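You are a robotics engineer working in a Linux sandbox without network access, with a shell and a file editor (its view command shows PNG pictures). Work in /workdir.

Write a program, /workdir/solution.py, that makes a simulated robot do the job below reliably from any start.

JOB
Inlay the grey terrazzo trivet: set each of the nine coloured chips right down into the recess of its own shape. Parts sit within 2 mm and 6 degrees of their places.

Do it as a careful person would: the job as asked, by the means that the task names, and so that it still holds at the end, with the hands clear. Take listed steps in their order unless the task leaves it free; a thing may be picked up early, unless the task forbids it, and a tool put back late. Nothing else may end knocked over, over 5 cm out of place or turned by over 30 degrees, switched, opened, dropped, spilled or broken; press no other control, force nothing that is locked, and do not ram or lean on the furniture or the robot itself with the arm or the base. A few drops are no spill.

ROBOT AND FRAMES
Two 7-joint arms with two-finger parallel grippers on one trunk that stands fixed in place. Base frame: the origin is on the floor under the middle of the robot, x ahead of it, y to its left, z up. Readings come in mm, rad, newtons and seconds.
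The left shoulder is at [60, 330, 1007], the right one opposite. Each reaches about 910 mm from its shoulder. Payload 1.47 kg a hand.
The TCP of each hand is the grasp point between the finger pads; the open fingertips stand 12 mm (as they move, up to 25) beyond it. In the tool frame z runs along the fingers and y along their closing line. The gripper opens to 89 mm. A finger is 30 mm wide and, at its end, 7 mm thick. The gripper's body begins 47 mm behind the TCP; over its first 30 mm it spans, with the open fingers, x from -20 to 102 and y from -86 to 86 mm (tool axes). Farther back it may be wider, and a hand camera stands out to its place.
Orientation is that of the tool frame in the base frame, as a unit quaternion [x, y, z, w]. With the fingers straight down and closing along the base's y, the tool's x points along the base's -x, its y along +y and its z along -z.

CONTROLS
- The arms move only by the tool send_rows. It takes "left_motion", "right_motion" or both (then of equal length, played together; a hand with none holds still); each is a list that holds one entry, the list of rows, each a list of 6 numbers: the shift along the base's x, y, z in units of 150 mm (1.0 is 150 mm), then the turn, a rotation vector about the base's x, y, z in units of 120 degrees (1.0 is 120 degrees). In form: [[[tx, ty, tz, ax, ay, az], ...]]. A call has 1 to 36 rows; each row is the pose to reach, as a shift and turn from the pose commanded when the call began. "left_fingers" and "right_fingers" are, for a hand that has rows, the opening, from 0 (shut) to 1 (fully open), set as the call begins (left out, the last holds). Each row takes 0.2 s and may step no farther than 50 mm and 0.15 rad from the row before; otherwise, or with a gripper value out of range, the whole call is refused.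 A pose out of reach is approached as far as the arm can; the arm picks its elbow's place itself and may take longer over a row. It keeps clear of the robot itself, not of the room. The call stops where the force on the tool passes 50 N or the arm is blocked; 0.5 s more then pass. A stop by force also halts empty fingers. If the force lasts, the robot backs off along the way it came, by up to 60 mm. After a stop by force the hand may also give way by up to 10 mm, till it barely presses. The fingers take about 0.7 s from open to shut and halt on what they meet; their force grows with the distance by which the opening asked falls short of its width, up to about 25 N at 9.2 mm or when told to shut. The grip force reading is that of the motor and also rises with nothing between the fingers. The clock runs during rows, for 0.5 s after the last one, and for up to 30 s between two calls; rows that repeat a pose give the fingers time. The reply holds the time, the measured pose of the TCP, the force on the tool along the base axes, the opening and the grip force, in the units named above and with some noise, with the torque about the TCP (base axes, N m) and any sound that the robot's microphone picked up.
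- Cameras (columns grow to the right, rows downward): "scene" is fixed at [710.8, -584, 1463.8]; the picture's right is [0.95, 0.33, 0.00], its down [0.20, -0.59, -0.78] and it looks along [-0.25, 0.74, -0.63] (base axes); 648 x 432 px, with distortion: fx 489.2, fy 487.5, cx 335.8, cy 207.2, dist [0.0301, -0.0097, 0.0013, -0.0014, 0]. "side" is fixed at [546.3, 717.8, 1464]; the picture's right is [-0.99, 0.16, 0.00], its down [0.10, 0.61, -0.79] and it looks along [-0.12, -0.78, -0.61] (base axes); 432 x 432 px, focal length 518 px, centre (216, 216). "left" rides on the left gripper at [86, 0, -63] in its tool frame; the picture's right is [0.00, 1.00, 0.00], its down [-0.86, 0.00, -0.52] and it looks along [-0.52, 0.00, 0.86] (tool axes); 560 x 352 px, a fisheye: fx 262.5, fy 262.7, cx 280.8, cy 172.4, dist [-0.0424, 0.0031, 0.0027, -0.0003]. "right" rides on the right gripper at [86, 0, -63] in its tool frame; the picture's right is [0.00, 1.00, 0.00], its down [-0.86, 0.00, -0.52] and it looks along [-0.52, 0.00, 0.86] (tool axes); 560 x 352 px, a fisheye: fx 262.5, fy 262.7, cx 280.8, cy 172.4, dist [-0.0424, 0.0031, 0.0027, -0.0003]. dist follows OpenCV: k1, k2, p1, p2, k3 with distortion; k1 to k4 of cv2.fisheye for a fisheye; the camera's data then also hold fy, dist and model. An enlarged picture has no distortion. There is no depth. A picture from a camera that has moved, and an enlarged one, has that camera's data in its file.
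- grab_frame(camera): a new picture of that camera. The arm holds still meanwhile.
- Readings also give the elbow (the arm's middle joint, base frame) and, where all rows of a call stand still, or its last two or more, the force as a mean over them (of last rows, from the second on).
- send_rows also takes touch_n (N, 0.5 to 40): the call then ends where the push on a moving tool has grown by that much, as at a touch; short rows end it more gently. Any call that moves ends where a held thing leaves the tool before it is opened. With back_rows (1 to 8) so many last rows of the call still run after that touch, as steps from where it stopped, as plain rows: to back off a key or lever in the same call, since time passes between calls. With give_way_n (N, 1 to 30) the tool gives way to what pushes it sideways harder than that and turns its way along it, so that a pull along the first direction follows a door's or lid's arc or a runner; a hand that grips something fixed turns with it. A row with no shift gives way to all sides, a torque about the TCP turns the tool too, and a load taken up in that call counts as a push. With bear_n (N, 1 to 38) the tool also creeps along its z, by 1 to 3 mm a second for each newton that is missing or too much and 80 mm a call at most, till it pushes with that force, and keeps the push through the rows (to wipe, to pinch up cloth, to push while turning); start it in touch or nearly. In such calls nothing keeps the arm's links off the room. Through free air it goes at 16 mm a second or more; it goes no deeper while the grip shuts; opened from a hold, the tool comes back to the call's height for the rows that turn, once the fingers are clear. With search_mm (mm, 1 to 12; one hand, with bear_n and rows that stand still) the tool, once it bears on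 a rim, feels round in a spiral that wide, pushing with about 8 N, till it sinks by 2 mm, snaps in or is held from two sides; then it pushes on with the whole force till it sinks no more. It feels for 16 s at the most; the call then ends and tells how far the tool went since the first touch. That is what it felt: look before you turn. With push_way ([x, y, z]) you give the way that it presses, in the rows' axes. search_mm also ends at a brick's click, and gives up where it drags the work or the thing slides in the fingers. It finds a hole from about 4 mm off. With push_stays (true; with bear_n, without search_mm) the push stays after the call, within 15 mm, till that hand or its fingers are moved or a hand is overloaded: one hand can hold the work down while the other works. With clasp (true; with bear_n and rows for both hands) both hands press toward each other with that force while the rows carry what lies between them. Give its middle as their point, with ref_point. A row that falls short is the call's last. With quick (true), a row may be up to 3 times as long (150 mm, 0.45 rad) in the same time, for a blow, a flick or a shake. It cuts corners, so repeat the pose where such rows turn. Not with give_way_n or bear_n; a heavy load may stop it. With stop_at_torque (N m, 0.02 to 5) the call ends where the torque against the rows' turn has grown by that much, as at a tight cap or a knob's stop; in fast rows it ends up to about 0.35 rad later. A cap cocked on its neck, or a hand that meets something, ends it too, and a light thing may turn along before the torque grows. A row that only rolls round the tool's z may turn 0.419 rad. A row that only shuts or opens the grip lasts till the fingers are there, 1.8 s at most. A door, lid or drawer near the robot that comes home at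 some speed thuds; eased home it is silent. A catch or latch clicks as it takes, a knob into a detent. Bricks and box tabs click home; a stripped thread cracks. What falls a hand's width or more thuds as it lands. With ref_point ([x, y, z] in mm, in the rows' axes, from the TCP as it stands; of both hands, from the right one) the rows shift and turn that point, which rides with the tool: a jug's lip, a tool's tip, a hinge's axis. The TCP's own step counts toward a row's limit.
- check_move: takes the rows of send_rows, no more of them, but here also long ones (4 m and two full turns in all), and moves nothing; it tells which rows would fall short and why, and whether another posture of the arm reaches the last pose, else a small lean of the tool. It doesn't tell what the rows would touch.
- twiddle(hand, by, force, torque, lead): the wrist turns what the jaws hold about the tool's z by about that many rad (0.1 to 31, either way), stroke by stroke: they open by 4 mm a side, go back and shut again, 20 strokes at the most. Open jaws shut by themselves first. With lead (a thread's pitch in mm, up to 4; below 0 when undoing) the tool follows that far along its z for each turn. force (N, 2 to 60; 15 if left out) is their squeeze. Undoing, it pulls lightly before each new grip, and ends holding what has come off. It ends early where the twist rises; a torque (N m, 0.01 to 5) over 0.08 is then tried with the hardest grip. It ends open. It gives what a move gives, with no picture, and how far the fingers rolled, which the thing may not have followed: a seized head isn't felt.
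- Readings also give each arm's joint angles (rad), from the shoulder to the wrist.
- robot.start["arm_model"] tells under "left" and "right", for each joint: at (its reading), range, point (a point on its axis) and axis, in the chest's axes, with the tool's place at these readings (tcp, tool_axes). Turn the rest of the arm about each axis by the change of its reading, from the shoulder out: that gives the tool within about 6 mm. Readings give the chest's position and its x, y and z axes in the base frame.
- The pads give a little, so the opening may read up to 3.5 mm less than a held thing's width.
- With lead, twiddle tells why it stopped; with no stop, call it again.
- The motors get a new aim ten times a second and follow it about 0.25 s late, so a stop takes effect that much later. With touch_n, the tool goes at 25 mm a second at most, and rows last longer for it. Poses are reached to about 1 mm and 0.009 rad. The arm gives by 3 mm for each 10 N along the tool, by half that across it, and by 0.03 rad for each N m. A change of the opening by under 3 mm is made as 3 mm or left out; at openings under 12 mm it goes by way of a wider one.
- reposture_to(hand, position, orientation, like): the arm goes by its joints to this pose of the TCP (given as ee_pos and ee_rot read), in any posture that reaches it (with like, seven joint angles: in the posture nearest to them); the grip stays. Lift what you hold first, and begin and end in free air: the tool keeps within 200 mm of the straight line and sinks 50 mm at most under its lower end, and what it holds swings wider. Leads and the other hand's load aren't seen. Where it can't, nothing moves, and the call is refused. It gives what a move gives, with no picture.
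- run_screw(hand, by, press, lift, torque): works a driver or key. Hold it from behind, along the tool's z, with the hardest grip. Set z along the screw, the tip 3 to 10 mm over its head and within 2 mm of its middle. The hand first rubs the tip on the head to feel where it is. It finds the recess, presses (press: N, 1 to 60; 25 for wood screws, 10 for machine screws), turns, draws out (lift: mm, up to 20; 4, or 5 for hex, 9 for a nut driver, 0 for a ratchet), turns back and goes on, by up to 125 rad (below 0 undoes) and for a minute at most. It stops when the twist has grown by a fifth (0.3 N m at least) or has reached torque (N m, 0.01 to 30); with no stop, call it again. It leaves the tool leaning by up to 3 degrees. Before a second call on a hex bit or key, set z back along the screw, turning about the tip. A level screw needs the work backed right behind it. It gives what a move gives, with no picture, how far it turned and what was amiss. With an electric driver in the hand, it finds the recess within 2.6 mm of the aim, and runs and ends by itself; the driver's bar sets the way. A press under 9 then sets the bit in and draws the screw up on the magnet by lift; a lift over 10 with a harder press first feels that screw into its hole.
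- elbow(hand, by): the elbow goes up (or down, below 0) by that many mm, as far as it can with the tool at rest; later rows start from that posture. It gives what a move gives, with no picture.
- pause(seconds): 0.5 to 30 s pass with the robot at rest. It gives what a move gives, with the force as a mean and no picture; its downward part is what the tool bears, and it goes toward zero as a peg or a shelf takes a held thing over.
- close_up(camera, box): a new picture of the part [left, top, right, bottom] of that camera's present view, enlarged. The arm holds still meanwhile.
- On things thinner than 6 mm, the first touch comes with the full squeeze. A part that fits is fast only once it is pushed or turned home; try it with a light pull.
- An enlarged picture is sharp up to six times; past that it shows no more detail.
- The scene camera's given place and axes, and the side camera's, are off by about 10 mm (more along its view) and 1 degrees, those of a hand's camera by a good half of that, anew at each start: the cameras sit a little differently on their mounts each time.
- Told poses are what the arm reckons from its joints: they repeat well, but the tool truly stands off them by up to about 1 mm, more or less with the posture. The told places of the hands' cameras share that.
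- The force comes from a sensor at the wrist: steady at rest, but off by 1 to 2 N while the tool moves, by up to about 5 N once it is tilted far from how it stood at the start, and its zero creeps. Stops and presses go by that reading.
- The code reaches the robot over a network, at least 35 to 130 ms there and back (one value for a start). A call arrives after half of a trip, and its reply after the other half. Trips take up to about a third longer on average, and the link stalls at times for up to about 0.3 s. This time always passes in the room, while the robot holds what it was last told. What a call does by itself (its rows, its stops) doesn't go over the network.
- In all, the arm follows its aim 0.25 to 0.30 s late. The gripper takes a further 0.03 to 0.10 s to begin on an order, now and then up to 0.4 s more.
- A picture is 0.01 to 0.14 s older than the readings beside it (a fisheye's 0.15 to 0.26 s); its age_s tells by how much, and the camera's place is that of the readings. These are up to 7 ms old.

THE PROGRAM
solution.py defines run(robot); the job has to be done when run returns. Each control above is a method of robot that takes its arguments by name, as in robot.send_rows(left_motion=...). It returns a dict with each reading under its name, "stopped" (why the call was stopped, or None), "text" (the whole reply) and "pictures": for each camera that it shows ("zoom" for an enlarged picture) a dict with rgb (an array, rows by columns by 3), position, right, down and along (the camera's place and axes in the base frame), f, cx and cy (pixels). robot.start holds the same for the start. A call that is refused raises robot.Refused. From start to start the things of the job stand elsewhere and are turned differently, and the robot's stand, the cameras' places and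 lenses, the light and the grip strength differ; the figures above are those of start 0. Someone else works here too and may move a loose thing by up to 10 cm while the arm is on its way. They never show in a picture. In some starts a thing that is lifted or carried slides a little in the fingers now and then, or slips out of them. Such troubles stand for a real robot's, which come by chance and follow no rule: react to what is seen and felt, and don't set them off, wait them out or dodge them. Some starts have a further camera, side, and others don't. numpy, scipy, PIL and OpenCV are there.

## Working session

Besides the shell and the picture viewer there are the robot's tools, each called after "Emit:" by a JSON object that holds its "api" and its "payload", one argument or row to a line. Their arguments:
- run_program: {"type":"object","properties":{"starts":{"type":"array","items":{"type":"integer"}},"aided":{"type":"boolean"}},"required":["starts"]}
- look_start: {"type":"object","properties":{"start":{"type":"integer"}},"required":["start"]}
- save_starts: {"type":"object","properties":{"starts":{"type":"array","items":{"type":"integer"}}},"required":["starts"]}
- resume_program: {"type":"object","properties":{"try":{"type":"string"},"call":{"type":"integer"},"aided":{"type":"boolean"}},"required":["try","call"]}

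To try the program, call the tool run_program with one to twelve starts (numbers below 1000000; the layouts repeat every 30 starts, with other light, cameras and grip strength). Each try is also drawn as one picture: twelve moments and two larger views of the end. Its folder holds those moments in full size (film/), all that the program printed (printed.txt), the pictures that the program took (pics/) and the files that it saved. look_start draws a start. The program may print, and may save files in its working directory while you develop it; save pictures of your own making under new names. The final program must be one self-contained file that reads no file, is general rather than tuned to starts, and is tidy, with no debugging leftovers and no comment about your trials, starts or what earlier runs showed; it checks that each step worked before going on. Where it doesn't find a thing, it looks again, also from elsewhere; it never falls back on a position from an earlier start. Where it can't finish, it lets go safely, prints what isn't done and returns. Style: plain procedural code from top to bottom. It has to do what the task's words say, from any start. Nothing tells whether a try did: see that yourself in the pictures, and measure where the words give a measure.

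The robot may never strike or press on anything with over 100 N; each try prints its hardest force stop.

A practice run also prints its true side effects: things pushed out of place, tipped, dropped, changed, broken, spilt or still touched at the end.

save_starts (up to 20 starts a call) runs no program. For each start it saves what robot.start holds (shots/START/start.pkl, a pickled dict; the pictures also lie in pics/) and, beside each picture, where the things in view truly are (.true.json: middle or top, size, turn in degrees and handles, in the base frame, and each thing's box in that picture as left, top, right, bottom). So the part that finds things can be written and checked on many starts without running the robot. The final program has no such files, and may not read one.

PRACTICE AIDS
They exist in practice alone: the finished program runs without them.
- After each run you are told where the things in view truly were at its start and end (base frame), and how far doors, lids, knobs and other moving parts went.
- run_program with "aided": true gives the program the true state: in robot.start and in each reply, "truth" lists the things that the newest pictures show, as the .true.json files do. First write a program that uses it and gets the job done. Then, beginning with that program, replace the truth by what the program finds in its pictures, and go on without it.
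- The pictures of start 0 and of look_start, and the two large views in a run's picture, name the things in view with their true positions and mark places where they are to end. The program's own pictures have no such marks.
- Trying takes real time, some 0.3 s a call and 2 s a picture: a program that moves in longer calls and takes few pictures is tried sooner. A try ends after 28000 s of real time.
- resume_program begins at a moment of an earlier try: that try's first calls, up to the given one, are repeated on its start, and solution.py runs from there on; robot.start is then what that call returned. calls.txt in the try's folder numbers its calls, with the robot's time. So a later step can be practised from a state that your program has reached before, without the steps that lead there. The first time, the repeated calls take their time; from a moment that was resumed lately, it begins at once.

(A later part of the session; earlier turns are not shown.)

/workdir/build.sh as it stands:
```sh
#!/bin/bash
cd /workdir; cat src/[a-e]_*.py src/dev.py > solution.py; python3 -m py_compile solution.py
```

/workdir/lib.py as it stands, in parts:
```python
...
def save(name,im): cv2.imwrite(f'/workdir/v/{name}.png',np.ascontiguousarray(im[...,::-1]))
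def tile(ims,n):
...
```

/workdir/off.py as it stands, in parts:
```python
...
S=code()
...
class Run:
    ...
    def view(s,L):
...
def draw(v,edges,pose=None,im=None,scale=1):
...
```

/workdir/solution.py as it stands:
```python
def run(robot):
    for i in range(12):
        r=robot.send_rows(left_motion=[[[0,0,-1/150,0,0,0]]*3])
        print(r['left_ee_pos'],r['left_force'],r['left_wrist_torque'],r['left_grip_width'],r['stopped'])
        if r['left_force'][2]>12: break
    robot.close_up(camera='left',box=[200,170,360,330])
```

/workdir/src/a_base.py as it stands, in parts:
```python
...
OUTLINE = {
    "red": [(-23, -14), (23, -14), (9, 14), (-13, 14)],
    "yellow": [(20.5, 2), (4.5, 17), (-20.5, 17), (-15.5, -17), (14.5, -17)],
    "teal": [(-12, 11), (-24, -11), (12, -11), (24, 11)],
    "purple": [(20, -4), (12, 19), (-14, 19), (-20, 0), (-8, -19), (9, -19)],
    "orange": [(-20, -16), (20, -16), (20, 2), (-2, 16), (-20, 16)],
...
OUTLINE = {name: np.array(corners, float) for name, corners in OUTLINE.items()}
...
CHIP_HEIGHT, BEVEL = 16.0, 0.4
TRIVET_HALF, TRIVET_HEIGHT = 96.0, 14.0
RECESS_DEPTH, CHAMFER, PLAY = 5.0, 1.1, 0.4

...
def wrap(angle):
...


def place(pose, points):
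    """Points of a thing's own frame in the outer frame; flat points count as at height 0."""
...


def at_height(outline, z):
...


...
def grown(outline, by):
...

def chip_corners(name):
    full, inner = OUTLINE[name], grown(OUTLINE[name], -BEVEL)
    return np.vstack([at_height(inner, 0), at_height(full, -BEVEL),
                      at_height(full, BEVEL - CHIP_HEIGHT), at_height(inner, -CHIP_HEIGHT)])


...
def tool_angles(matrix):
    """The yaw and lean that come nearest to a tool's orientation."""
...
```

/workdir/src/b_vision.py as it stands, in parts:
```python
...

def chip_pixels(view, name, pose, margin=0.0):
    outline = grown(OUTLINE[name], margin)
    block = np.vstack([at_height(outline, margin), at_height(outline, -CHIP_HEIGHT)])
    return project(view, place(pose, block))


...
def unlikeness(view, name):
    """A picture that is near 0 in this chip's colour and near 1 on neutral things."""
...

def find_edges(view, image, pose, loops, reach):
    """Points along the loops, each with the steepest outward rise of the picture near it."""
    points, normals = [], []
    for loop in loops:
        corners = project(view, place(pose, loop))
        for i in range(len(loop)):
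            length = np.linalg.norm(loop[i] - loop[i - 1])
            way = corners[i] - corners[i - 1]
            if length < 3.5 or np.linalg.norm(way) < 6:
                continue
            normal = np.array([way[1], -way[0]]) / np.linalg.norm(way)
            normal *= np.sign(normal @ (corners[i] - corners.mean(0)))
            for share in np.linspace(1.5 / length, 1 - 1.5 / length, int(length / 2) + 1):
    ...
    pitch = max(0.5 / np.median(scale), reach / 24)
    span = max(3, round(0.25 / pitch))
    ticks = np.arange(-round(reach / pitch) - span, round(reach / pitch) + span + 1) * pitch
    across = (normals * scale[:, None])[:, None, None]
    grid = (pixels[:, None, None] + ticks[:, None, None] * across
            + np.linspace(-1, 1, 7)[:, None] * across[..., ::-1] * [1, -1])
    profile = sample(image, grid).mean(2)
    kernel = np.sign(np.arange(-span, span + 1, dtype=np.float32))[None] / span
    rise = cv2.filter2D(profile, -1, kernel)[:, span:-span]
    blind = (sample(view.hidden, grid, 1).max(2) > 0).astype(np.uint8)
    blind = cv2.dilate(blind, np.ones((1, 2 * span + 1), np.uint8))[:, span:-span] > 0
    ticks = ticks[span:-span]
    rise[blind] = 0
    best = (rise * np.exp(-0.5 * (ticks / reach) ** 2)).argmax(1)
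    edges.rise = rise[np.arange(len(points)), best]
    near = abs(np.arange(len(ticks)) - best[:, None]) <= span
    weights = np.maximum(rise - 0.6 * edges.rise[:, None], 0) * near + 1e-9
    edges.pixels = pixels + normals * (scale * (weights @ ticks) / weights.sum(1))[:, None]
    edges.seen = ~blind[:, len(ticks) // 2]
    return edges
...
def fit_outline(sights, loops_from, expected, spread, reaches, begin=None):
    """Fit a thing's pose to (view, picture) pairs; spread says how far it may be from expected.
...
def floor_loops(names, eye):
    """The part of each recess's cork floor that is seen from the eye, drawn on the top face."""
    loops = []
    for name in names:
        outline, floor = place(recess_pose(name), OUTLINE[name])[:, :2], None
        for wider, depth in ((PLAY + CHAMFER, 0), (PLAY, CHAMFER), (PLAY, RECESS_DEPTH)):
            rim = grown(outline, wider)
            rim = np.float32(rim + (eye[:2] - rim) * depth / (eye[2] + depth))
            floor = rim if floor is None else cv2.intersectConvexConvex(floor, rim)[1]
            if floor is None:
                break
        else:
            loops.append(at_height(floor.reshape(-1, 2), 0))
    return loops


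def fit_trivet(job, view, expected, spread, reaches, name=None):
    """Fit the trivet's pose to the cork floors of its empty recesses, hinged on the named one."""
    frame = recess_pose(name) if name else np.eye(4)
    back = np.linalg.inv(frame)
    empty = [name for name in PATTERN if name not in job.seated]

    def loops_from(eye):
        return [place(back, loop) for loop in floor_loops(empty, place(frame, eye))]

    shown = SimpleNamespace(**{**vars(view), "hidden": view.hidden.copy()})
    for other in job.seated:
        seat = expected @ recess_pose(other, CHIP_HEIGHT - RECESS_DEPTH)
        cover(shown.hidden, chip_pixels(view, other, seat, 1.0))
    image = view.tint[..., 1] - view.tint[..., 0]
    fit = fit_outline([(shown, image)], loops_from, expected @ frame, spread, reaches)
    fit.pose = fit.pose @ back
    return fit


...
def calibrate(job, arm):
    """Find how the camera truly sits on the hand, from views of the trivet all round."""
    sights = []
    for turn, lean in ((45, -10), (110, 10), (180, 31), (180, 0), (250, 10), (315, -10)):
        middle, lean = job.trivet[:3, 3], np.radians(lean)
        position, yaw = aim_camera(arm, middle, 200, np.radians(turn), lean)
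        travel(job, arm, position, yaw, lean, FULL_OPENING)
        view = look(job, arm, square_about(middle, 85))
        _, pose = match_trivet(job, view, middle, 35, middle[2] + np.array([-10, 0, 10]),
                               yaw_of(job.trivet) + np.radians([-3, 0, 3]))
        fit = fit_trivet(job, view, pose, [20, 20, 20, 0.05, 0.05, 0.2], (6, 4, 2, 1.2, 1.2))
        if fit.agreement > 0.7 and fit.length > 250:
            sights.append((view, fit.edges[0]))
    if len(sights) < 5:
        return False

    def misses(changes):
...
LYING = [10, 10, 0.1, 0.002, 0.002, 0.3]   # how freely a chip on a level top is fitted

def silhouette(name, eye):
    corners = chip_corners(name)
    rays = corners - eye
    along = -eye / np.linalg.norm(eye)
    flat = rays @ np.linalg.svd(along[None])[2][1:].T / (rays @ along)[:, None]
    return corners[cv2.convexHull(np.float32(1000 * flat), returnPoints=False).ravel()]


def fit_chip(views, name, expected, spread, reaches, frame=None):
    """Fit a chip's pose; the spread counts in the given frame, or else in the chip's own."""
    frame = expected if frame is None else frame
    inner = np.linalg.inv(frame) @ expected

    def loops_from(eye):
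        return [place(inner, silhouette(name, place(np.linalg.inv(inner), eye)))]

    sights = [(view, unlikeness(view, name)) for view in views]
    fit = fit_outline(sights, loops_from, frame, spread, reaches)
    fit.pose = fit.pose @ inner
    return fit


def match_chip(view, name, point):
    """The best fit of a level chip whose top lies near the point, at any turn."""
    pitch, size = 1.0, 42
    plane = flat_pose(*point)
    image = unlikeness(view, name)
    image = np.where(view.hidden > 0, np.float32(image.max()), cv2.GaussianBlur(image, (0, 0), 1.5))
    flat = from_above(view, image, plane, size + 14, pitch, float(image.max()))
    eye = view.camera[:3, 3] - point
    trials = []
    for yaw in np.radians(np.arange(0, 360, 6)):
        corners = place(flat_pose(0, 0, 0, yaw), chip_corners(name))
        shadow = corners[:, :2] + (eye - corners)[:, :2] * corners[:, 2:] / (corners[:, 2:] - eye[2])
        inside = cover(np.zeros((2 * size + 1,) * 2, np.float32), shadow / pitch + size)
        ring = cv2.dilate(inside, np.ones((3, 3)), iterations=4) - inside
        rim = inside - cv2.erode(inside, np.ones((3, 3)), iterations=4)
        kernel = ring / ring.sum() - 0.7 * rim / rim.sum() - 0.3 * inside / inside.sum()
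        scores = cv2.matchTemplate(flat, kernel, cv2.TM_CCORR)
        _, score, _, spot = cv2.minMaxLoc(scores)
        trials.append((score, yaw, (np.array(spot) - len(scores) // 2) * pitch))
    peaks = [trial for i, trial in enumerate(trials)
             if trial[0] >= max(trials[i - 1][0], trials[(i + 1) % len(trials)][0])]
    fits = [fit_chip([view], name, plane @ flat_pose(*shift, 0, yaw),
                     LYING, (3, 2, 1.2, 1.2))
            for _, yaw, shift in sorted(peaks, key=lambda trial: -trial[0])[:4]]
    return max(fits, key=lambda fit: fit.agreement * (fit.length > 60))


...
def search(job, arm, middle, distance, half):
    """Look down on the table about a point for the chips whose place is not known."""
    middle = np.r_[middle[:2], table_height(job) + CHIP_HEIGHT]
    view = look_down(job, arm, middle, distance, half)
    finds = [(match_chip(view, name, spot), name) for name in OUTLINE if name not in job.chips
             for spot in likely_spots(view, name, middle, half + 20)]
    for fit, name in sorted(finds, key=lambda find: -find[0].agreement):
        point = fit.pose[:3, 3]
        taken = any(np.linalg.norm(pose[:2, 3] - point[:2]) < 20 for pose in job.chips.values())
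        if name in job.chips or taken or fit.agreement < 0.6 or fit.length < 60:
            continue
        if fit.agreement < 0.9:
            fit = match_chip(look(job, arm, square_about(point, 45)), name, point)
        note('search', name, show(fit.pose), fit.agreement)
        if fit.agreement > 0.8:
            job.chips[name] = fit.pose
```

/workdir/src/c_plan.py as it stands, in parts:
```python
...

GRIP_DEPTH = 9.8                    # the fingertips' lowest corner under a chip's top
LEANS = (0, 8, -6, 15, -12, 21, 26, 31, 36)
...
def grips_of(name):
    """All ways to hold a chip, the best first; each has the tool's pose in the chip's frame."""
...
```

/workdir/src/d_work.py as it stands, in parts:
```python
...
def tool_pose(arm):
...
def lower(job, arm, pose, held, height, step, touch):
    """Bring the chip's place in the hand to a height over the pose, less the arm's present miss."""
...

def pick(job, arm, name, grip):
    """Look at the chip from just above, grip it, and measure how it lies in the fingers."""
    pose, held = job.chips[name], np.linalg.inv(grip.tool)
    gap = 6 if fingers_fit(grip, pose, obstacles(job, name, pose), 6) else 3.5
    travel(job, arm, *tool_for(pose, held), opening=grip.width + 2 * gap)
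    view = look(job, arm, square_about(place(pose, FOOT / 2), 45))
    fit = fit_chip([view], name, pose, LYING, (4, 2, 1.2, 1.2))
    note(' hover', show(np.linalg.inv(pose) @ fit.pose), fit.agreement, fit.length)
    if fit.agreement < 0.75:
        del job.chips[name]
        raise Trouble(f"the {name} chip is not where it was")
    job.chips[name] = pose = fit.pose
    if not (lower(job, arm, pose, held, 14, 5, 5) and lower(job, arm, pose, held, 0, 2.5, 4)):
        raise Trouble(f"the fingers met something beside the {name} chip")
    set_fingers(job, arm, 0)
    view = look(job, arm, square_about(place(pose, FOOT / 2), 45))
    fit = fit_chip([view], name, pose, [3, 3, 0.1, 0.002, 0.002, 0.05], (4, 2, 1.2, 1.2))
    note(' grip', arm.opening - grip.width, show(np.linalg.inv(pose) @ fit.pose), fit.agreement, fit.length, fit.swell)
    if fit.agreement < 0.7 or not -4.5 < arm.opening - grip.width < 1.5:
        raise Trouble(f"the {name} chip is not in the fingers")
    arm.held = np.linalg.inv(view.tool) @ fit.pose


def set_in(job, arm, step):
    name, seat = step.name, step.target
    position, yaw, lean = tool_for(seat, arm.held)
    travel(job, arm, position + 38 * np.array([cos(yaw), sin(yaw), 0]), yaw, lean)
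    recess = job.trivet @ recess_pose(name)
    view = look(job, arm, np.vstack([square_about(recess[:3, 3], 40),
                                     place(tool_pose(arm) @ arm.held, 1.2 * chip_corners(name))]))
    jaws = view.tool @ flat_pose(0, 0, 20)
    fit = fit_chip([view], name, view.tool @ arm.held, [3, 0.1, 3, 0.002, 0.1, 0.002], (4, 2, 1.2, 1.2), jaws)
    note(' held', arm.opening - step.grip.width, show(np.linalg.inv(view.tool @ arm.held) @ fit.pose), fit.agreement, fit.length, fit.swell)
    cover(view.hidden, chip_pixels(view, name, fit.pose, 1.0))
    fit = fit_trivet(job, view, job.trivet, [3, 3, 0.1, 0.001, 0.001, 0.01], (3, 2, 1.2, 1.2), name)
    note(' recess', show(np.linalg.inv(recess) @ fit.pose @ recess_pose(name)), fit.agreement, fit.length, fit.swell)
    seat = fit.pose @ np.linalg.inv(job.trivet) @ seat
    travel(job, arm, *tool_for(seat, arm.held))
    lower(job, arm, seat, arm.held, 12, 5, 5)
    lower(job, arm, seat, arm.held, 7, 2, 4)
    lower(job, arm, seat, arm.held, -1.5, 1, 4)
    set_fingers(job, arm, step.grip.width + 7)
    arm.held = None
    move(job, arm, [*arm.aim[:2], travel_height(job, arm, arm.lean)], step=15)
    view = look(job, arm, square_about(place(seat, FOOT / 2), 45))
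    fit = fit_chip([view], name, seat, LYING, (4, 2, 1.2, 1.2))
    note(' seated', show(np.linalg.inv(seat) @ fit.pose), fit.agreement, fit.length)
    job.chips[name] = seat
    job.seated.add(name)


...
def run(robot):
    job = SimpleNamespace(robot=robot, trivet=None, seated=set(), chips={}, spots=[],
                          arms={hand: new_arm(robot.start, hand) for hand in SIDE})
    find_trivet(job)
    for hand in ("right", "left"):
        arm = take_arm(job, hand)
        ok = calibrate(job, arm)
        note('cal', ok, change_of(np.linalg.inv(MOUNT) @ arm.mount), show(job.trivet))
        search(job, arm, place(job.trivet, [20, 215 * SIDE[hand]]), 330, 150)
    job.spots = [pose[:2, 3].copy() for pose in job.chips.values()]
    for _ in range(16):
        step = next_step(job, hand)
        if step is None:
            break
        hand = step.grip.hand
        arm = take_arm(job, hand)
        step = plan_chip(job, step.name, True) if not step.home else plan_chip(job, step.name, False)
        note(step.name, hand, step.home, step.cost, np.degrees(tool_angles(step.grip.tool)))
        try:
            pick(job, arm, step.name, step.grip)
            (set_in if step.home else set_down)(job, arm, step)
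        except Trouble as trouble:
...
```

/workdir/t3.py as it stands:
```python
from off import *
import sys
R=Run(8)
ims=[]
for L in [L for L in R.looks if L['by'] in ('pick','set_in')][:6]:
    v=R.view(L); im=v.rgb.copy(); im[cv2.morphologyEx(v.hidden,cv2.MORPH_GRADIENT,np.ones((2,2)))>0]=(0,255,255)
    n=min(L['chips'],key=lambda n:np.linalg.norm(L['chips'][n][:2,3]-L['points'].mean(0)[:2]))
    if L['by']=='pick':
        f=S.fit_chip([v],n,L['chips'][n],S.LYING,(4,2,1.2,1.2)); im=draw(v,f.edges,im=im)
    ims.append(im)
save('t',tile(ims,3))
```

Emit:
{"api": "resume_program", "payload": {
  "try": "008_start0",
  "call": 61
}}

```text
start 0: the program ran to its end; ended at 127 s after 13 calls; force stops 0; side effects: chip yellow is still touched; picture: runs/009_start0/film.png
truly, at the start (base frame, mm): grey terrazzo trivet middle [610.0, 50.0, 857.0], turned -90.0 degrees; red chip middle [559.0, -105.0, 858.0], turned -86.0 degrees; yellow chip middle [595.0, 231.0, 858.0], turned 61.0 degrees; teal chip middle [619.0, 294.0, 858.0], turned -20.0 degrees; purple chip middle [669.0, -181.0, 858.0], turned 106.0 degrees; orange chip middle [708.0, -101.0, 858.0], turned -103.0 degrees; green chip middle [519.0, 277.0, 858.0], turned 171.0 degrees; blue chip middle [530.0, -186.0, 858.0], turned -140.0 degrees; pink chip middle [684.0, 237.0, 858.0], turned 102.0 degrees; black chip middle [616.0, -114.0, 858.0], turned 109.0 degrees
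truly, at the end (base frame, mm): grey terrazzo trivet middle [610.0, 50.0, 857.0], turned -90.0 degrees; red chip middle [560.0, -105.0, 858.0], turned -86.0 degrees; yellow chip middle [674.0, 52.0, 866.0], turned 24.0 degrees; teal chip middle [619.0, 294.0, 858.0], turned -20.0 degrees; purple chip middle [669.0, -181.0, 858.0], turned 106.0 degrees; orange chip middle [708.0, -101.0, 858.0], turned -103.0 degrees; green chip middle [519.0, 277.0, 858.0], turned 171.0 degrees; blue chip middle [530.0, -186.0, 858.0], turned -140.0 degrees; pink chip middle [684.0, 237.0, 858.0], turned 102.0 degrees; black chip middle [616.0, -114.0, 858.0], turned 109.0 degrees; felt wax buffer middle [800.0, 50.0, 873.0], turned -90.0 degrees; orange coaster middle [780.0, 180.0, 855.0], turned -90.0 degrees; sanding block middle [830.0, -50.0, 865.0], turned 0.0 degrees; block of beeswax middle [920.0, 50.0, 861.0], turned -82.0 degrees; purple coaster middle [900.0, 170.0, 855.0], turned -90.0 degrees; sponge middle [810.0, -170.0, 866.0]
truly, parts that move: spray bottle trigger turns from 0 (shut) to 20 (open) degrees: -0 at the start, -0 to -0 on the way, -0 at the end
[671.5, 51.2, 895.6] [-0.1, -0.2, -0.4] [0.03, -0.02, 0.0] 33.9 None
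[671.8, 51.4, 894.9] [-0.2, -0.2, -0.2] [0.02, -0.03, -0.01] 33.9 None
[671.8, 51.4, 893.7] [-0.3, -0.1, -0.2] [0.01, -0.04, 0.0] 33.9 None
[671.5, 51.4, 892.9] [-0.4, -0.1, 0.0] [0.01, -0.03, 0.0] 33.9 None
[671.6, 51.6, 891.1] [-0.1, 0.0, -0.2] [0.0, -0.02, 0.0] 33.9 None
[671.6, 51.5, 891.4] [-0.3, 0.0, -0.2] [0.01, -0.02, 0.01] 33.9 None
[671.5, 51.5, 890.1] [-0.1, 0.1, -0.3] [-0.01, -0.01, 0.02] 33.9 None
[671.3, 51.5, 889.2] [0.0, 0.0, -0.3] [0.0, 0.0, 0.0] 33.9 None
[671.4, 51.5, 889.1] [-0.5, 0.3, 2.0] [-0.04, -0.02, 0.02] 33.9 None
[671.4, 51.5, 889.1] [-1.1, 0.5, 3.6] [-0.03, -0.01, 0.03] 33.9 None
[671.4, 51.4, 889.1] [-1.6, 0.8, 5.1] [-0.02, 0.02, 0.03] 33.9 None
[671.4, 51.3, 889.0] [-2.3, 0.9, 6.2] [0.0, 0.02, 0.04] 33.9 None
```

```bash
cd /workdir; python3 - <<'EOF'
s=open('src/a_base.py').read()
s=s.replace("RECESS_DEPTH, CHAMFER, PLAY = 5.0, 1.1, 0.4","RECESS_DEPTH, CORK_DEPTH, CHAMFER, PLAY = 6.0, 5.0, 1.1, 0.4")
s=s.replace('''def chip_corners(name):
    full, inner = OUTLINE[name], grown(OUTLINE[name], -BEVEL)
    return np.vstack([at_height(inner, 0), at_height(full, -BEVEL),
                      at_height(full, BEVEL - CHIP_HEIGHT), at_height(inner, -CHIP_HEIGHT)])''','''def chip_corners(name, height=CHIP_HEIGHT):
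    full, inner = OUTLINE[name], grown(OUTLINE[name], -BEVEL)
    return np.vstack([at_height(inner, 0), at_height(full, -BEVEL),
                      at_height(full, BEVEL - height), at_height(inner, -height)])''')
open('src/a_base.py','w').write(s)
s=open('src/b_vision.py').read()
s=s.replace("(PLAY, RECESS_DEPTH)):","(PLAY, CORK_DEPTH)):")
s=s.replace('''def find_edges(view, image, pose, loops, reach):
    """Points along the loops, each with the steepest outward rise of the picture near it."""''','''def find_edges(view, image, pose, loops, reach):
    """Points along the loops, each with the steepest outward rise of the picture near it.

    If the picture has a second layer, a step either way in that one counts a little too.
    """''')
s=s.replace('''    rise = cv2.filter2D(profile, -1, kernel)[:, span:-span]
''','''    rise = cv2.filter2D(profile, -1, kernel)[:, span:-span]
    if rise.ndim == 3:
        rise = rise[..., 0] + 0.4 * np.tanh(abs(rise[..., 1]) * 1.5)
''')
s=s.replace('''def silhouette(name, eye):
    corners = chip_corners(name)
''','''def silhouette(corners, eye):
''')
a=s.index('def fit_chip'); b=s.index('def match_chip')
s=s[:a]+'''def fit_chip(views, name, expected, spread, reaches=(4, 2, 1.2, 1.2), frame=None,
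             height=CHIP_HEIGHT, glare=True):
    """Fit a chip's pose; the spread counts in the given frame, or else in the chip's own.

    Where glare may wash the colour out, steps in brightness count as its edges too.
    """
    frame = expected if frame is None else frame
    inner = np.linalg.inv(frame) @ expected
    corners = place(inner, chip_corners(name, height))
    sights = [(view, np.dstack([unlikeness(view, name), view.light])
               if glare and name != "black" else unlikeness(view, name)) for view in views]
    fit = fit_outline(sights, lambda eye: [silhouette(corners, eye)], frame, spread, reaches)
    fit.pose = fit.pose @ inner
    return fit


'''+s[b:]
s=s.replace("LYING, (3, 2, 1.2, 1.2))","LYING, (3, 2, 1.2, 1.2), glare=False)")
open('src/b_vision.py','w').write(s)
s=open('src/c_plan.py').read()
s=s.replace("GRIP_DEPTH = 9.8 ","GRIP_DEPTH = 9.0 ")
open('src/c_plan.py','w').write(s)
s=open('src/d_work.py').read()
s=s.replace("lower(job, arm, seat, arm.held, -1.5, 1, 4)","""for _ in range(3):
        lower(job, arm, seat, arm.held, -2, 1, 8)
        if (np.linalg.inv(seat) @ tool_pose(arm) @ arm.held)[2, 3] < 1.5:
            break""")
s=s.replace("lower(job, arm, seat, arm.held, 7, 2, 4)","lower(job, arm, seat, arm.held, 8, 2, 4)").replace("arm.held, 12, 5, 5)","arm.held, 13, 5, 5)")
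s=s.replace("fit = fit_chip([view], name, seat, LYING, (4, 2, 1.2, 1.2))","fit = fit_chip([view], name, seat, LYING, height=11.3)")
s=s.replace("[3, 0.1, 3, 0.002, 0.1, 0.002], (4, 2, 1.2, 1.2), jaws)","[0.1, 0.1, 3, 0.002, 0.03, 0.002], frame=jaws)")
open('src/d_work.py','w').write(s)
EOF
./build.sh; python3 t3.py
```

```text
(no output)
```

Emit:
{"api": "run_program", "payload": {
  "starts": [0,7],
  "aided": true
}}

```text
start 0: the program ran to its end; ended at 321 s after 177 calls; force stops 0; side effects: none; picture: runs/010_start0/film.png
truly, at the start (base frame, mm): grey terrazzo trivet middle [610.0, 50.0, 857.0], turned -90.0 degrees; red chip middle [559.0, -105.0, 858.0], turned -86.0 degrees; yellow chip middle [595.0, 231.0, 858.0], turned 61.0 degrees; teal chip middle [619.0, 294.0, 858.0], turned -20.0 degrees; purple chip middle [669.0, -181.0, 858.0], turned 106.0 degrees; orange chip middle [708.0, -101.0, 858.0], turned -103.0 degrees; green chip middle [519.0, 277.0, 858.0], turned 171.0 degrees; blue chip middle [530.0, -186.0, 858.0], turned -140.0 degrees; pink chip middle [684.0, 237.0, 858.0], turned 102.0 degrees; black chip middle [616.0, -114.0, 858.0], turned 109.0 degrees
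truly, at the end (base frame, mm): grey terrazzo trivet middle [610.0, 50.0, 857.0], turned -90.0 degrees; red chip middle [674.0, 116.0, 866.0], turned -70.0 degrees; yellow chip middle [674.0, 52.0, 866.0], turned 25.0 degrees; teal chip middle [671.0, -10.0, 866.0], turned -130.0 degrees; purple chip middle [610.0, 110.0, 866.0], turned -25.0 degrees; orange chip middle [610.0, 48.0, 866.0], turned -104.0 degrees; green chip middle [610.0, -12.0, 866.0], turned -40.0 degrees; blue chip middle [551.0, 111.0, 866.0], turned 70.0 degrees; pink chip middle [552.0, 54.0, 866.0], turned 110.0 degrees; black chip middle [616.0, -114.0, 858.0], turned 109.0 degrees
truly, parts that move: spray bottle trigger turns from 0 (shut) to 20 (open) degrees: -0 at the start, -0 to -0 on the way, -0 at the end
.66, 0.23, 7.9, -0.24, -0.05, -0.09] [0.0, -0.1, -0.5]
#119   lower -2 True [-0.23, -0.11, -0.2, -0.24, -0.05, -0.09] [-0.9, 0.5, 3.1]
#122  seated [-0.26, -0.59, -0.01, 0.16, 0.0, 0.0] 0.94 146.0
#125 orange right True 0.0 [-180.0, -0.0]
#127  hover [-0.83, 0.46, -0.0, -0.09, -0.01, -0.0] 0.8 140.0
#128   lower 14 True [0.11, -0.15, 13.47, 0.18, -0.08, -0.08] [-0.3, 0.1, -0.1]
#129   lower 0 True [-0.36, -0.28, -0.23, 0.18, -0.17, -0.15] [-0.1, -0.2, -0.1]
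#131  grip -0.1 [-0.33, 0.3, -0.01, -0.85, -0.01, 0.0] 0.91 78.0 -0.17
#134  held -0.1 [-0.02, -0.02, -0.07, 0.02, -0.2, 0.01] 0.95 82.0 -0.11
#134  recess [0.38, 0.17, -0.01, -0.32, -0.0, 0.0] 0.97 194.0 0.1
#136   lower 13 True [0.01, 0.57, 12.8, -0.0, 0.02, 0.01] [-0.2, 0.2, -0.4]
#137   lower 8 True [-0.62, 0.2, 8.2, -0.0, 0.02, 0.01] [-0.1, 0.1, -0.3]
#138   lower -2 True [0.15, 0.11, -0.09, -0.0, -0.05, 0.1] [-0.6, -0.3, 2.7]
#141  seated [0.39, -0.3, 0.0, 1.34, 0.01, -0.0] 0.87 146.0
#141 purple right True 8.0 [-180.0, 8.0]
#144  hover [0.55, 0.28, -0.0, -0.05, -0.0, -0.02] 1.0 168.0
#145   lower 14 True [-0.41, -0.67, 13.48, -0.23, 0.31, 0.12] [0.0, -0.1, 0.2]
#146   lower 0 True [0.51, 0.01, 0.68, -0.23, 0.31, 0.12] [-0.3, 0.0, 0.1]
#148  grip 0.1 [-0.37, -0.17, -0.0, -0.05, -0.0, -0.0] 1.0 82.0 -0.18
#151  held 0.1 [-0.0, 0.04, 0.04, -0.01, 0.36, -0.01] 1.0 82.0 -0.31
#151  recess [0.16, -0.04, -0.01, -0.23, -0.0, 0.0] 0.89 126.0 0.15
#153   lower 13 True [0.0, -0.07, 13.2, 0.07, -0.02, 0.08] [-0.2, -0.2, -0.5]
#154   lower 8 True [0.01, 0.15, 8.1, 0.07, -0.02, 0.08] [-0.1, 0.1, -0.4]
#155   lower -2 True [0.2, 0.46, -0.2, 0.07, -0.02, 0.08] [-0.6, -0.3, 2.9]
#158  seated [0.97, 0.43, 0.0, 0.25, 0.01, 0.0] 0.76 122.0
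#158 blue right True 15.06 [-111.8, -0.0]
#160  hover [-0.14, -0.63, -0.0, 0.1, -0.0, 0.01] 1.0 174.0
#161   lower 14 True [-0.22, 0.28, 14.13, 0.06, -0.0, 0.01] [0.0, -0.1, 0.0]
#162   lower 0 True [-0.06, -0.23, 0.25, 0.06, -0.14, -0.07] [0.0, -0.1, 0.1]
#164  grip -0.1 [-0.42, 0.14, -0.0, -0.2, 0.0, 0.01] 1.0 90.0 -0.21
#168  held -0.1 [0.01, -0.07, -0.51, 0.03, -0.28, 0.73] 0.84 76.0 -0.31
#168  recess [0.02, -0.06, -0.04, -0.44, -0.02, 0.01] 0.98 158.0 0.05
#170   lower 13 True [-0.56, -0.42, 13.41, 0.04, -0.02, 0.13] [-0.3, 0.1, -0.4]
#171   lower 8 True [0.37, 0.27, 7.6, 0.04, -0.03, 0.24] [-0.3, -0.2, -0.3]
#172   lower -2 True [-0.25, -0.41, -0.19, 0.04, -0.02, 0.13] [-0.9, -0.5, 2.8]
#175  seated [0.08, -0.02, 0.0, 0.36, -0.01, -0.0] 0.94 156.0
calls 177 cpu 12 wall 405

start 7: the program ran to its end; ended at 391 s after 226 calls; force stops 0; side effects: none; picture: runs/010_start7/film.png
truly, at the start (base frame, mm): grey terrazzo trivet middle [615.0, 65.0, 857.0], turned -90.0 degrees; red chip middle [513.0, -104.0, 858.0], turned 101.0 degrees; yellow chip middle [644.0, 219.0, 858.0], turned -64.0 degrees; teal chip middle [504.0, 298.0, 858.0], turned -104.0 degrees; purple chip middle [591.0, -199.0, 858.0], turned 11.0 degrees; orange chip middle [698.0, -144.0, 858.0], turned -23.0 degrees; green chip middle [528.0, 212.0, 858.0], turned -146.0 degrees; blue chip middle [525.0, -186.0, 858.0], turned -49.0 degrees; pink chip middle [604.0, 288.0, 858.0], turned -66.0 degrees; black chip middle [582.0, -70.0, 858.0], turned 90.0 degrees
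truly, at the end (base frame, mm): grey terrazzo trivet middle [615.0, 65.0, 857.0], turned -90.0 degrees; red chip middle [678.0, 131.0, 866.0], turned -70.0 degrees; yellow chip middle [679.0, 68.0, 866.0], turned 26.0 degrees; teal chip middle [504.0, 298.0, 858.0], turned -104.0 degrees; purple chip middle [591.0, -199.0, 858.0], turned 11.0 degrees; orange chip middle [698.0, -144.0, 858.0], turned -23.0 degrees; green chip middle [616.0, 4.0, 866.0], turned -39.0 degrees; blue chip middle [556.0, 126.0, 866.0], turned 70.0 degrees; pink chip middle [604.0, 288.0, 858.0], turned -66.0 degrees; black chip middle [580.0, -70.0, 858.0], turned 94.0 degrees
.19, 0.0, 0.46, -0.0, 0.0] 0.81 130.0
#168   lower 14 True [0.4, -0.16, 14.31, 0.08, 0.0, 0.16] [-0.1, 1.0, 0.2]
#169   lower 0 True [-0.69, 0.08, -0.09, 0.08, 0.0, 0.16] [0.0, 1.3, 0.1]
#171  grip 0.0 [-0.02, 0.05, 0.01, -0.64, -0.01, -0.01] 0.52 32.0 0.26
the black chip is not in the fingers
#175 search black [579.85, -70.5, 866.24, 91.85, -0.0, -0.0] 0.95
#175 black left True 0.0 [-0.0, -0.0]
#177  hover [1.25, -0.16, 0.0, 0.35, -0.0, -0.0] 0.81 132.0
#178   lower 14 True [-1.04, 0.06, 14.71, -0.42, 0.01, -0.16] [0.0, 0.9, 0.0]
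#179   lower 0 True [-0.16, -0.35, 0.11, 0.06, 0.01, -0.16] [-0.1, 0.8, -0.2]
#181  grip 0.0 [0.2, -0.35, 0.01, 0.19, -0.0, -0.01] 0.52 34.0 0.26
the black chip is not in the fingers
#185 search black [580.18, -70.42, 866.24, 92.27, -0.0, 0.0] 0.97
#185 black left True 0.0 [-0.0, -0.0]
#187  hover [0.71, 0.26, 0.0, 0.53, -0.0, 0.0] 0.8 130.0
#188   lower 14 True [0.3, -0.32, 14.61, -0.05, 0.01, -0.16] [-0.2, 0.6, 0.0]
#189   lower 0 True [-0.52, -0.68, -0.29, -0.05, 0.01, -0.16] [0.1, 0.6, 0.0]
#191  grip 0.0 [-0.19, -1.53, 0.0, 0.03, -0.0, -0.0] 0.53 34.0 0.06
the black chip is not in the fingers
#195 search black [579.96, -70.47, 866.24, 92.71, -0.0, -0.0] 0.95
#195 black left True 0.0 [-0.0, -0.0]
#197  hover [0.88, 0.11, 0.0, 0.46, -0.0, 0.0] 0.81 130.0
#198   lower 14 True [-0.75, 0.12, 14.42, 0.07, -0.16, -0.01] [0.2, 0.7, -0.3]
#199   lower 0 True [0.01, -0.52, 0.12, 0.07, -0.16, -0.01] [-0.1, 0.7, -0.5]
#201  grip 0.0 [-0.14, -1.69, 0.0, 0.08, -0.0, -0.0] 0.52 34.0 0.1
the black chip is not in the fingers
#205 search black [580.18, -70.47, 866.24, 92.94, -0.0, -0.0] 0.97
#205 black left True 0.0 [-0.0, -0.0]
#207  hover [0.86, 0.06, 0.0, 0.49, -0.0, 0.0] 0.81 132.0
#208   lower 14 True [0.03, 0.29, 13.91, -0.11, 0.0, 0.16] [0.0, 0.8, -0.4]
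#209   lower 0 True [0.0, -0.21, 0.11, -0.11, 0.0, 0.16] [0.0, 0.7, -0.2]
#211  grip 0.0 [0.05, -1.17, 0.0, -0.09, -0.0, -0.0] 0.53 34.0 0.16
the black chip is not in the fingers
#215 search black [579.53, -70.35, 866.24, 93.2, -0.0, -0.0] 1.0
#215 black left True 0.0 [-0.0, -0.0]
#217  hover [0.87, -0.55, 0.0, 0.55, -0.0, 0.0] 0.79 126.0
#218   lower 14 True [0.1, 0.61, 14.51, 0.14, -0.07, -0.08] [0.1, 0.7, -0.4]
#219   lower 0 True [-0.65, -0.14, -0.39, 0.14, -0.07, -0.08] [0.2, 1.0, -0.4]
#221  grip 0.0 [-0.35, -1.11, 0.0, 0.07, -0.0, -0.0] 0.53 34.0 0.08
the black chip is not in the fingers
#225 search black [579.94, -70.34, 866.24, 93.58, -0.0, -0.0] 0.98
calls 226 cpu 18 wall 484
```

```bash
cd /workdir; grep -v lower runs/010_start0/printed.txt | head -62; cat > t3.py <<'EOF'
from off import *
import sys
ims=[]
for st in (0,7):
  R=Run(10,st); k=0
  for L in [L for L in R.looks if L['by'] in ('pick',)]:
    n=min(L['chips'],key=lambda n:np.linalg.norm(L['chips'][n][:2,3]-L['points'].mean(0)[:2]))
    if n!='black' or k>=3: continue
    k+=1
    v=R.view(L); im=v.rgb.copy(); im[cv2.morphologyEx(v.hidden,cv2.MORPH_GRADIENT,np.ones((2,2)))>0]=(0,255,255)
    f=S.fit_chip([v],n,L['chips'][n],S.LYING,(4,2,1.2,1.2)); im=draw(v,f.edges,im=im)
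    ims.append(im)
save('t',tile(ims,3))
EOF
python3 t3.py
```

```text
#18 cal True [-4.95, 6.33, -1.84, 0.02, -0.0, -0.01] [609.48, 50.27, 864.2, 0.23, 0.0, 0.0]
#20 search red [558.81, -104.99, 866.2, -86.03, -0.01, -0.02] 1.0
#20 search purple [669.07, -181.23, 866.2, 105.92, -0.01, -0.02] 1.0
#20 search blue [529.44, -186.41, 866.2, -140.21, 0.0, -0.02] 1.0
#21 search black [615.13, -114.06, 866.2, 109.68, -0.0, 0.0] 0.78
#22 search orange [706.96, -101.04, 866.21, -102.27, -0.0, 0.01] 0.94
#36 cal True [2.16, 1.15, 4.46, 0.01, -0.0, -0.01] [609.86, 50.33, 864.29, 0.38, 0.0, 0.0]
#38 search teal [619.22, 294.22, 866.28, 160.08, -0.01, -0.0] 1.0
#38 search yellow [595.21, 230.67, 866.28, 61.91, 0.0, 0.03] 0.99
#39 search pink [684.28, 237.06, 866.28, 102.65, 0.02, 0.02] 0.96
#40 search green [518.99, 275.99, 866.28, 171.34, 0.0, 0.0] 1.0
#41 search black [458.02, 204.56, 866.28, -89.67, -0.0, 0.0] 0.34
#41 red left True 0.0 [-180.0, -0.0]
#43  hover [-1.32, 0.7, -0.0, 0.4, -0.01, -0.01] 0.9 146.0
#47  grip 0.0 [0.07, 0.23, -0.0, 0.38, 0.0, 0.0] 0.8 56.0 -0.13
#50  held 0.0 [0.05, -0.09, -0.05, -0.0, 0.76, 0.01] 1.0 70.0 -0.25
#50  recess [1.08, 0.86, 0.01, 0.01, 0.0, -0.01] 0.89 298.0 0.15
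#57  seated [0.58, -0.0, 0.0, -0.03, 0.0, 0.0] 0.78 120.0
#57 yellow left True 0.0 [-0.0, -0.0]
#59  hover [0.7, 0.34, -0.0, -0.01, 0.01, 0.02] 1.0 166.0
#63  grip -0.1 [0.49, -0.35, -0.01, 0.7, 0.01, 0.01] 1.0 72.0 -0.27
#66  held -0.1 [0.03, -0.01, 0.22, 0.01, 0.35, -0.01] 1.0 72.0 -0.4
#66  recess [0.18, -1.27, 0.02, 0.05, 0.01, 0.0] 0.91 272.0 0.06
#73  seated [-0.86, 0.23, 0.01, -0.32, 0.01, -0.02] 0.86 138.0
#73 pink left True 2.1 [-0.0, -0.0]
#75  hover [-0.08, 0.08, -0.0, -0.31, 0.0, -0.01] 0.9 152.0
#79  grip 0.1 [0.13, -0.49, -0.0, 0.16, 0.01, -0.02] 0.81 70.0 -0.03
#82  held 0.1 [0.03, -0.01, 0.16, -0.0, 0.31, -0.01] 0.56 48.0 -0.13
#82  recess [0.21, -0.65, -0.09, 0.04, 0.01, 0.02] 0.89 350.0 0.09
#89  seated [-0.91, -0.06, 0.01, -0.66, -0.0, -0.02] 0.84 132.0
#89 teal left True 10.75 [61.39, 8.0]
#91  hover [0.1, -0.09, 0.0, -0.26, 0.01, 0.01] 1.0 156.0
#95  grip -0.0 [-0.18, 0.41, -0.0, 1.42, 0.0, -0.0] 0.98 82.0 -0.27
#98  held -0.0 [0.14, -0.03, 0.36, 0.06, -0.34, 0.53] 0.87 66.0 -0.26
#98  recess [0.11, -0.22, -0.0, 0.27, -0.01, -0.01] 0.85 218.0 0.16
#105  seated [-0.13, -0.35, 0.0, 1.4, 0.0, -0.0] 0.7 106.0
#105 green left True 13.42 [66.04, -0.0]
#107  hover [0.07, -0.82, 0.01, -0.19, -0.0, 0.0] 1.0 164.0
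#111  grip 0.09 [-0.18, 0.13, -0.01, -0.49, 0.02, 0.01] 0.96 94.0 -0.12
#115  held 0.09 [-0.09, -0.25, -0.09, 0.03, -1.0, 2.18] 0.9 88.0 -0.45
#115  recess [0.37, -0.57, -0.01, -0.01, 0.0, 0.0] 0.87 310.0 0.02
#122  seated [-0.26, -0.59, -0.01, 0.16, 0.0, 0.0] 0.94 146.0
#125 orange right True 0.0 [-180.0, -0.0]
#127  hover [-0.83, 0.46, -0.0, -0.09, -0.01, -0.0] 0.8 140.0
#131  grip -0.1 [-0.33, 0.3, -0.01, -0.85, -0.01, 0.0] 0.91 78.0 -0.17
#134  held -0.1 [-0.02, -0.02, -0.07, 0.02, -0.2, 0.01] 0.95 82.0 -0.11
#134  recess [0.38, 0.17, -0.01, -0.32, -0.0, 0.0] 0.97 194.0 0.1
#141  seated [0.39, -0.3, 0.0, 1.34, 0.01, -0.0] 0.87 146.0
#141 purple right True 8.0 [-180.0, 8.0]
#144  hover [0.55, 0.28, -0.0, -0.05, -0.0, -0.02] 1.0 168.0
#148  grip 0.1 [-0.37, -0.17, -0.0, -0.05, -0.0, -0.0] 1.0 82.0 -0.18
#151  held 0.1 [-0.0, 0.04, 0.04, -0.01, 0.36, -0.01] 1.0 82.0 -0.31
#151  recess [0.16, -0.04, -0.01, -0.23, -0.0, 0.0] 0.89 126.0 0.15
#158  seated [0.97, 0.43, 0.0, 0.25, 0.01, 0.0] 0.76 122.0
#158 blue right True 15.06 [-111.8, -0.0]
#160  hover [-0.14, -0.63, -0.0, 0.1, -0.0, 0.01] 1.0 174.0
#164  grip -0.1 [-0.42, 0.14, -0.0, -0.2, 0.0, 0.01] 1.0 90.0 -0.21
#168  held -0.1 [0.01, -0.07, -0.51, 0.03, -0.28, 0.73] 0.84 76.0 -0.31
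#168  recess [0.02, -0.06, -0.04, -0.44, -0.02, 0.01] 0.98 158.0 0.05
#175  seated [0.08, -0.02, 0.0, 0.36, -0.01, -0.0] 0.94 156.0
calls 177 cpu 12 wall 405
```

View /workdir/v/t.png

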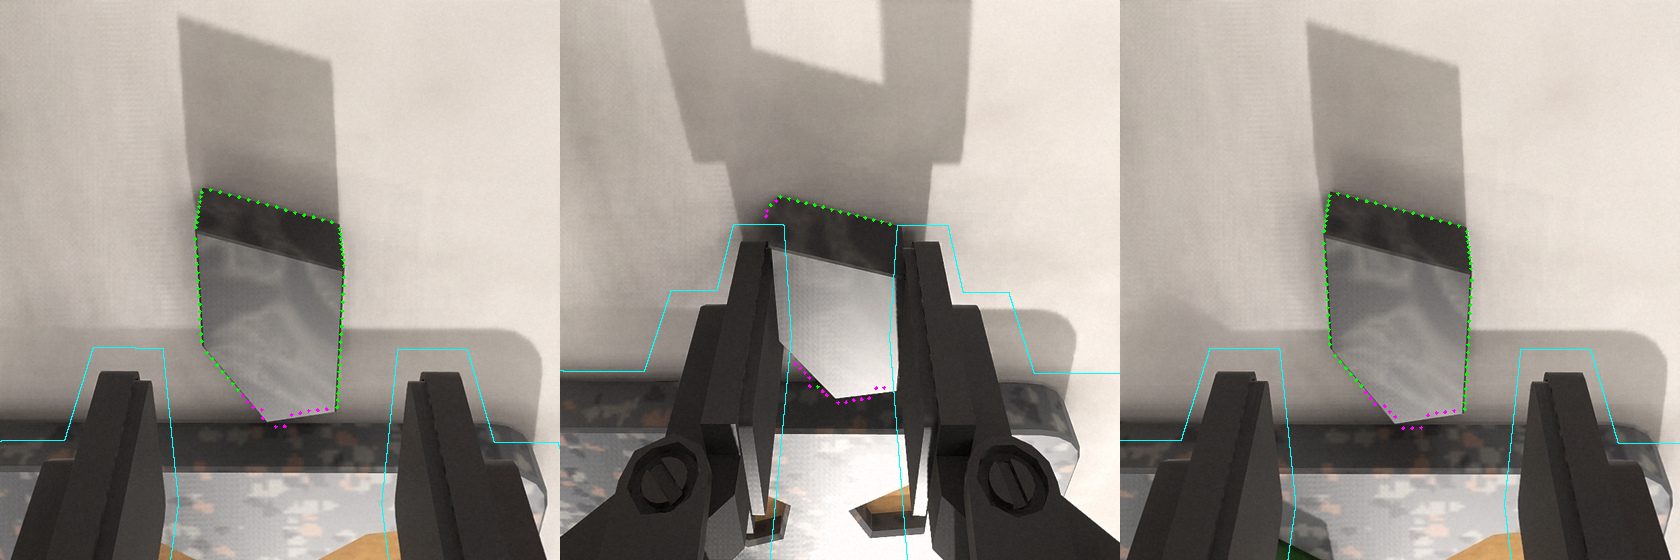

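```bash
cd /workdir; python3 - <<'EOF'
s=open('src/b_vision.py').read()
s=s.replace('''    sights = [(view, np.dstack([unlikeness(view, name), view.light])
               if glare and name != "black" else unlikeness(view, name)) for view in views]
''','''    sights = []
    for view in views:
        image = unlikeness(view, name)
        if glare:
            image = np.dstack([image - 0.85 * view.light * (name == "black"), view.light])
        sights.append((view, image))
''')
s=s.replace('''def chip_pixels(''','''def masked(view, hidden):
    return SimpleNamespace(**{**vars(view), "hidden": hidden})


def chip_pixels(''')
s=s.replace('''shown = SimpleNamespace(**{**vars(view), "hidden": view.hidden.copy()})''','''shown = masked(view, view.hidden.copy())''')
open('src/b_vision.py','w').write(s)
s=open('src/d_work.py').read()
s=s.replace("fit = fit_chip([view], name, pose, [3, 3, 0.1, 0.002, 0.002, 0.05], (4, 2, 1.2, 1.2))","fit = fit_chip([masked(view, 0 * view.hidden)], name, pose, [3, 3, 0.1, 0.002, 0.002, 0.05], (3, 2, 1.2, 1.2))")
s=s.replace("fit = fit_chip([view], name, view.tool @ arm.held,","fit = fit_chip([masked(view, 0 * view.hidden)], name, view.tool @ arm.held,")
s=s.replace("def pick(job, arm, name, grip):","def pick(job, arm, name, grip):").replace("    gap = 6 if","    arm.tag = (name, grip)\n    gap = 6 if")
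s=s.replace("if fit.agreement < 0.7 or not -4.5","if fit.agreement < 0.5 or not -4.5")
s=s.replace("    for _ in range(16):\n","    for _ in range(14):\n")
open('src/d_work.py','w').write(s)
s=open('src/b_vision.py').read()
s=s.replace("if fit.agreement > 0.8:\n            job.chips","if fit.agreement > 0.7:\n            job.chips")
open('src/b_vision.py','w').write(s)
EOF
./build.sh; cat > t3.py <<'EOF'
from off import *
import sys
ims=[]
for st in (0,7):
  R=Run(10,st); k=0
  for L in [L for L in R.looks if L['by'] in ('pick',) and R.log[L['call']-2][1].get(L['arm']['hand']+'_fingers')==0]:
    n=min(L['chips'],key=lambda n:np.linalg.norm(L['chips'][n][:2,3]-L['points'].mean(0)[:2]))
    v=R.view(L); im=v.rgb.copy()
    out=[]
    for vv in (v,S.masked(v,0*v.hidden)):
        f=S.fit_chip([vv],n,L['chips'][n],[3, 3, 0.1, 0.002, 0.002, 0.05],(3,2,1.2,1.2))
        h=np.linalg.inv(v.tool)@f.pose; y=S.place(h,S.OUTLINE[n])[:,1]
        g=min(S.grips_of(n),key=lambda g:abs(S.wrap(S.tool_angles(np.linalg.inv(h))[0]-S.tool_angles(g.tool)[0])))
        out.append('x %.2f y %.2f yaw %.2f ag %.2f sw %.2f'%(h[0,3],(y.max()+y.min())/2,np.degrees(S.wrap(S.tool_angles(np.linalg.inv(h))[0]-S.tool_angles(g.tool)[0])),f.agreement,f.swell))
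    print(st,n,L['arm']['hand'],*out,sep=' | ')
    im=draw(v,f.edges,im=im)
    ims.append(im[130:470,130:430])
save('t',tile(ims[:15],5))
EOF
python3 t3.py
```

```text
0 | red | left | x 1.29 y -0.03 yaw -0.45 ag 0.80 sw -0.13 | x 0.92 y 1.71 yaw -5.59 ag 0.32 sw 0.50
0 | yellow | left | x -4.03 y -0.10 yaw -0.65 ag 1.00 sw -0.27 | x -4.02 y -0.16 yaw -0.40 ag 0.90 sw -0.28
0 | pink | left | x -0.26 y -0.01 yaw -0.19 ag 0.81 sw -0.03 | x -0.23 y -0.14 yaw 0.29 ag 0.75 sw -0.08
0 | teal | left | x -1.18 y 0.21 yaw -1.25 ag 0.98 sw -0.27 | x -1.32 y -0.07 yaw -1.09 ag 0.94 sw -0.24
0 | green | left | x -2.34 y 0.01 yaw 0.65 ag 0.96 sw -0.12 | x -2.34 y -0.06 yaw 0.60 ag 0.95 sw -0.15
0 | orange | right | x 5.47 y -0.52 yaw 0.97 ag 0.91 sw -0.17 | x 5.55 y -0.22 yaw -0.10 ag 0.68 sw -0.18
0 | purple | right | x -2.48 y -0.16 yaw -0.10 ag 1.00 sw -0.18 | x -2.46 y -0.18 yaw -0.31 ag 0.88 sw -0.18
0 | blue | right | x -5.93 y -0.36 yaw 0.34 ag 1.00 sw -0.21 | x -5.91 y -0.27 yaw 0.44 ag 0.95 sw -0.20
7 | red | left | x 0.99 y 0.28 yaw -0.25 ag 1.00 sw -0.11 | x 1.04 y 0.10 yaw 0.30 ag 0.84 sw -0.13
7 | blue | left | x 2.44 y -0.13 yaw 0.31 ag 1.00 sw -0.22 | x 2.45 y -0.00 yaw 0.03 ag 0.90 sw -0.25
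7 | black | left | x -3.23 y 0.01 yaw -0.02 ag 0.94 sw -0.04 | x -3.24 y 0.09 yaw 0.46 ag 0.78 sw -0.11
7 | yellow | left | x -2.61 y -0.03 yaw 0.05 ag 1.00 sw -0.19 | x -2.59 y 0.02 yaw 0.05 ag 0.96 sw -0.17
7 | green | left | x 0.71 y -0.01 yaw -0.09 ag 1.00 sw -0.22 | x 0.75 y 0.07 yaw -0.15 ag 0.78 sw -0.21
7 | black | left | x -3.18 y 0.01 yaw 0.07 ag 0.94 sw -0.04 | x -3.18 y 0.09 yaw 0.42 ag 0.77 sw -0.11
7 | black | left | x -3.18 y 0.05 yaw 0.06 ag 0.94 sw -0.06 | x -3.16 y 0.08 yaw 0.42 ag 0.78 sw -0.12
7 | black | left | x -2.86 y -0.03 yaw -0.17 ag 0.97 sw -0.06 | x -2.86 y 0.05 yaw 0.12 ag 0.78 sw -0.12
7 | black | left | x -3.38 y -0.03 yaw -0.23 ag 0.97 sw -0.06 | x -3.41 y 0.09 yaw 0.13 ag 0.77 sw -0.11
7 | black | left | x -2.86 y -0.06 yaw 0.06 ag 0.94 sw -0.04 | x -2.88 y 0.04 yaw 0.56 ag 0.78 sw -0.11
7 | black | left | x -3.25 y -0.02 yaw 0.20 ag 0.97 sw -0.09 | x -3.26 y 0.11 yaw 0.42 ag 0.77 sw -0.13
7 | black | left | x -2.89 y -0.05 yaw -0.66 ag 0.94 sw -0.05 | x -2.92 y 0.05 yaw -0.11 ag 0.78 sw -0.10
7 | black | left | x -3.35 y -0.02 yaw -0.27 ag 0.94 sw -0.09 | x -3.37 y 0.07 yaw 0.05 ag 0.78 sw -0.14
7 | black | left | x -2.94 y -0.06 yaw -0.25 ag 0.94 sw -0.07 | x -2.96 y 0.06 yaw 0.11 ag 0.80 sw -0.13
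7 | black | left | x -3.00 y -0.05 yaw -0.37 ag 0.94 sw -0.07 | x -3.01 y 0.06 yaw -0.03 ag 0.79 sw -0.13
7 | black | left | x -3.31 y -0.08 yaw -0.12 ag 0.97 sw -0.09 | x -3.32 y 0.05 yaw 0.27 ag 0.81 sw -0.15
```

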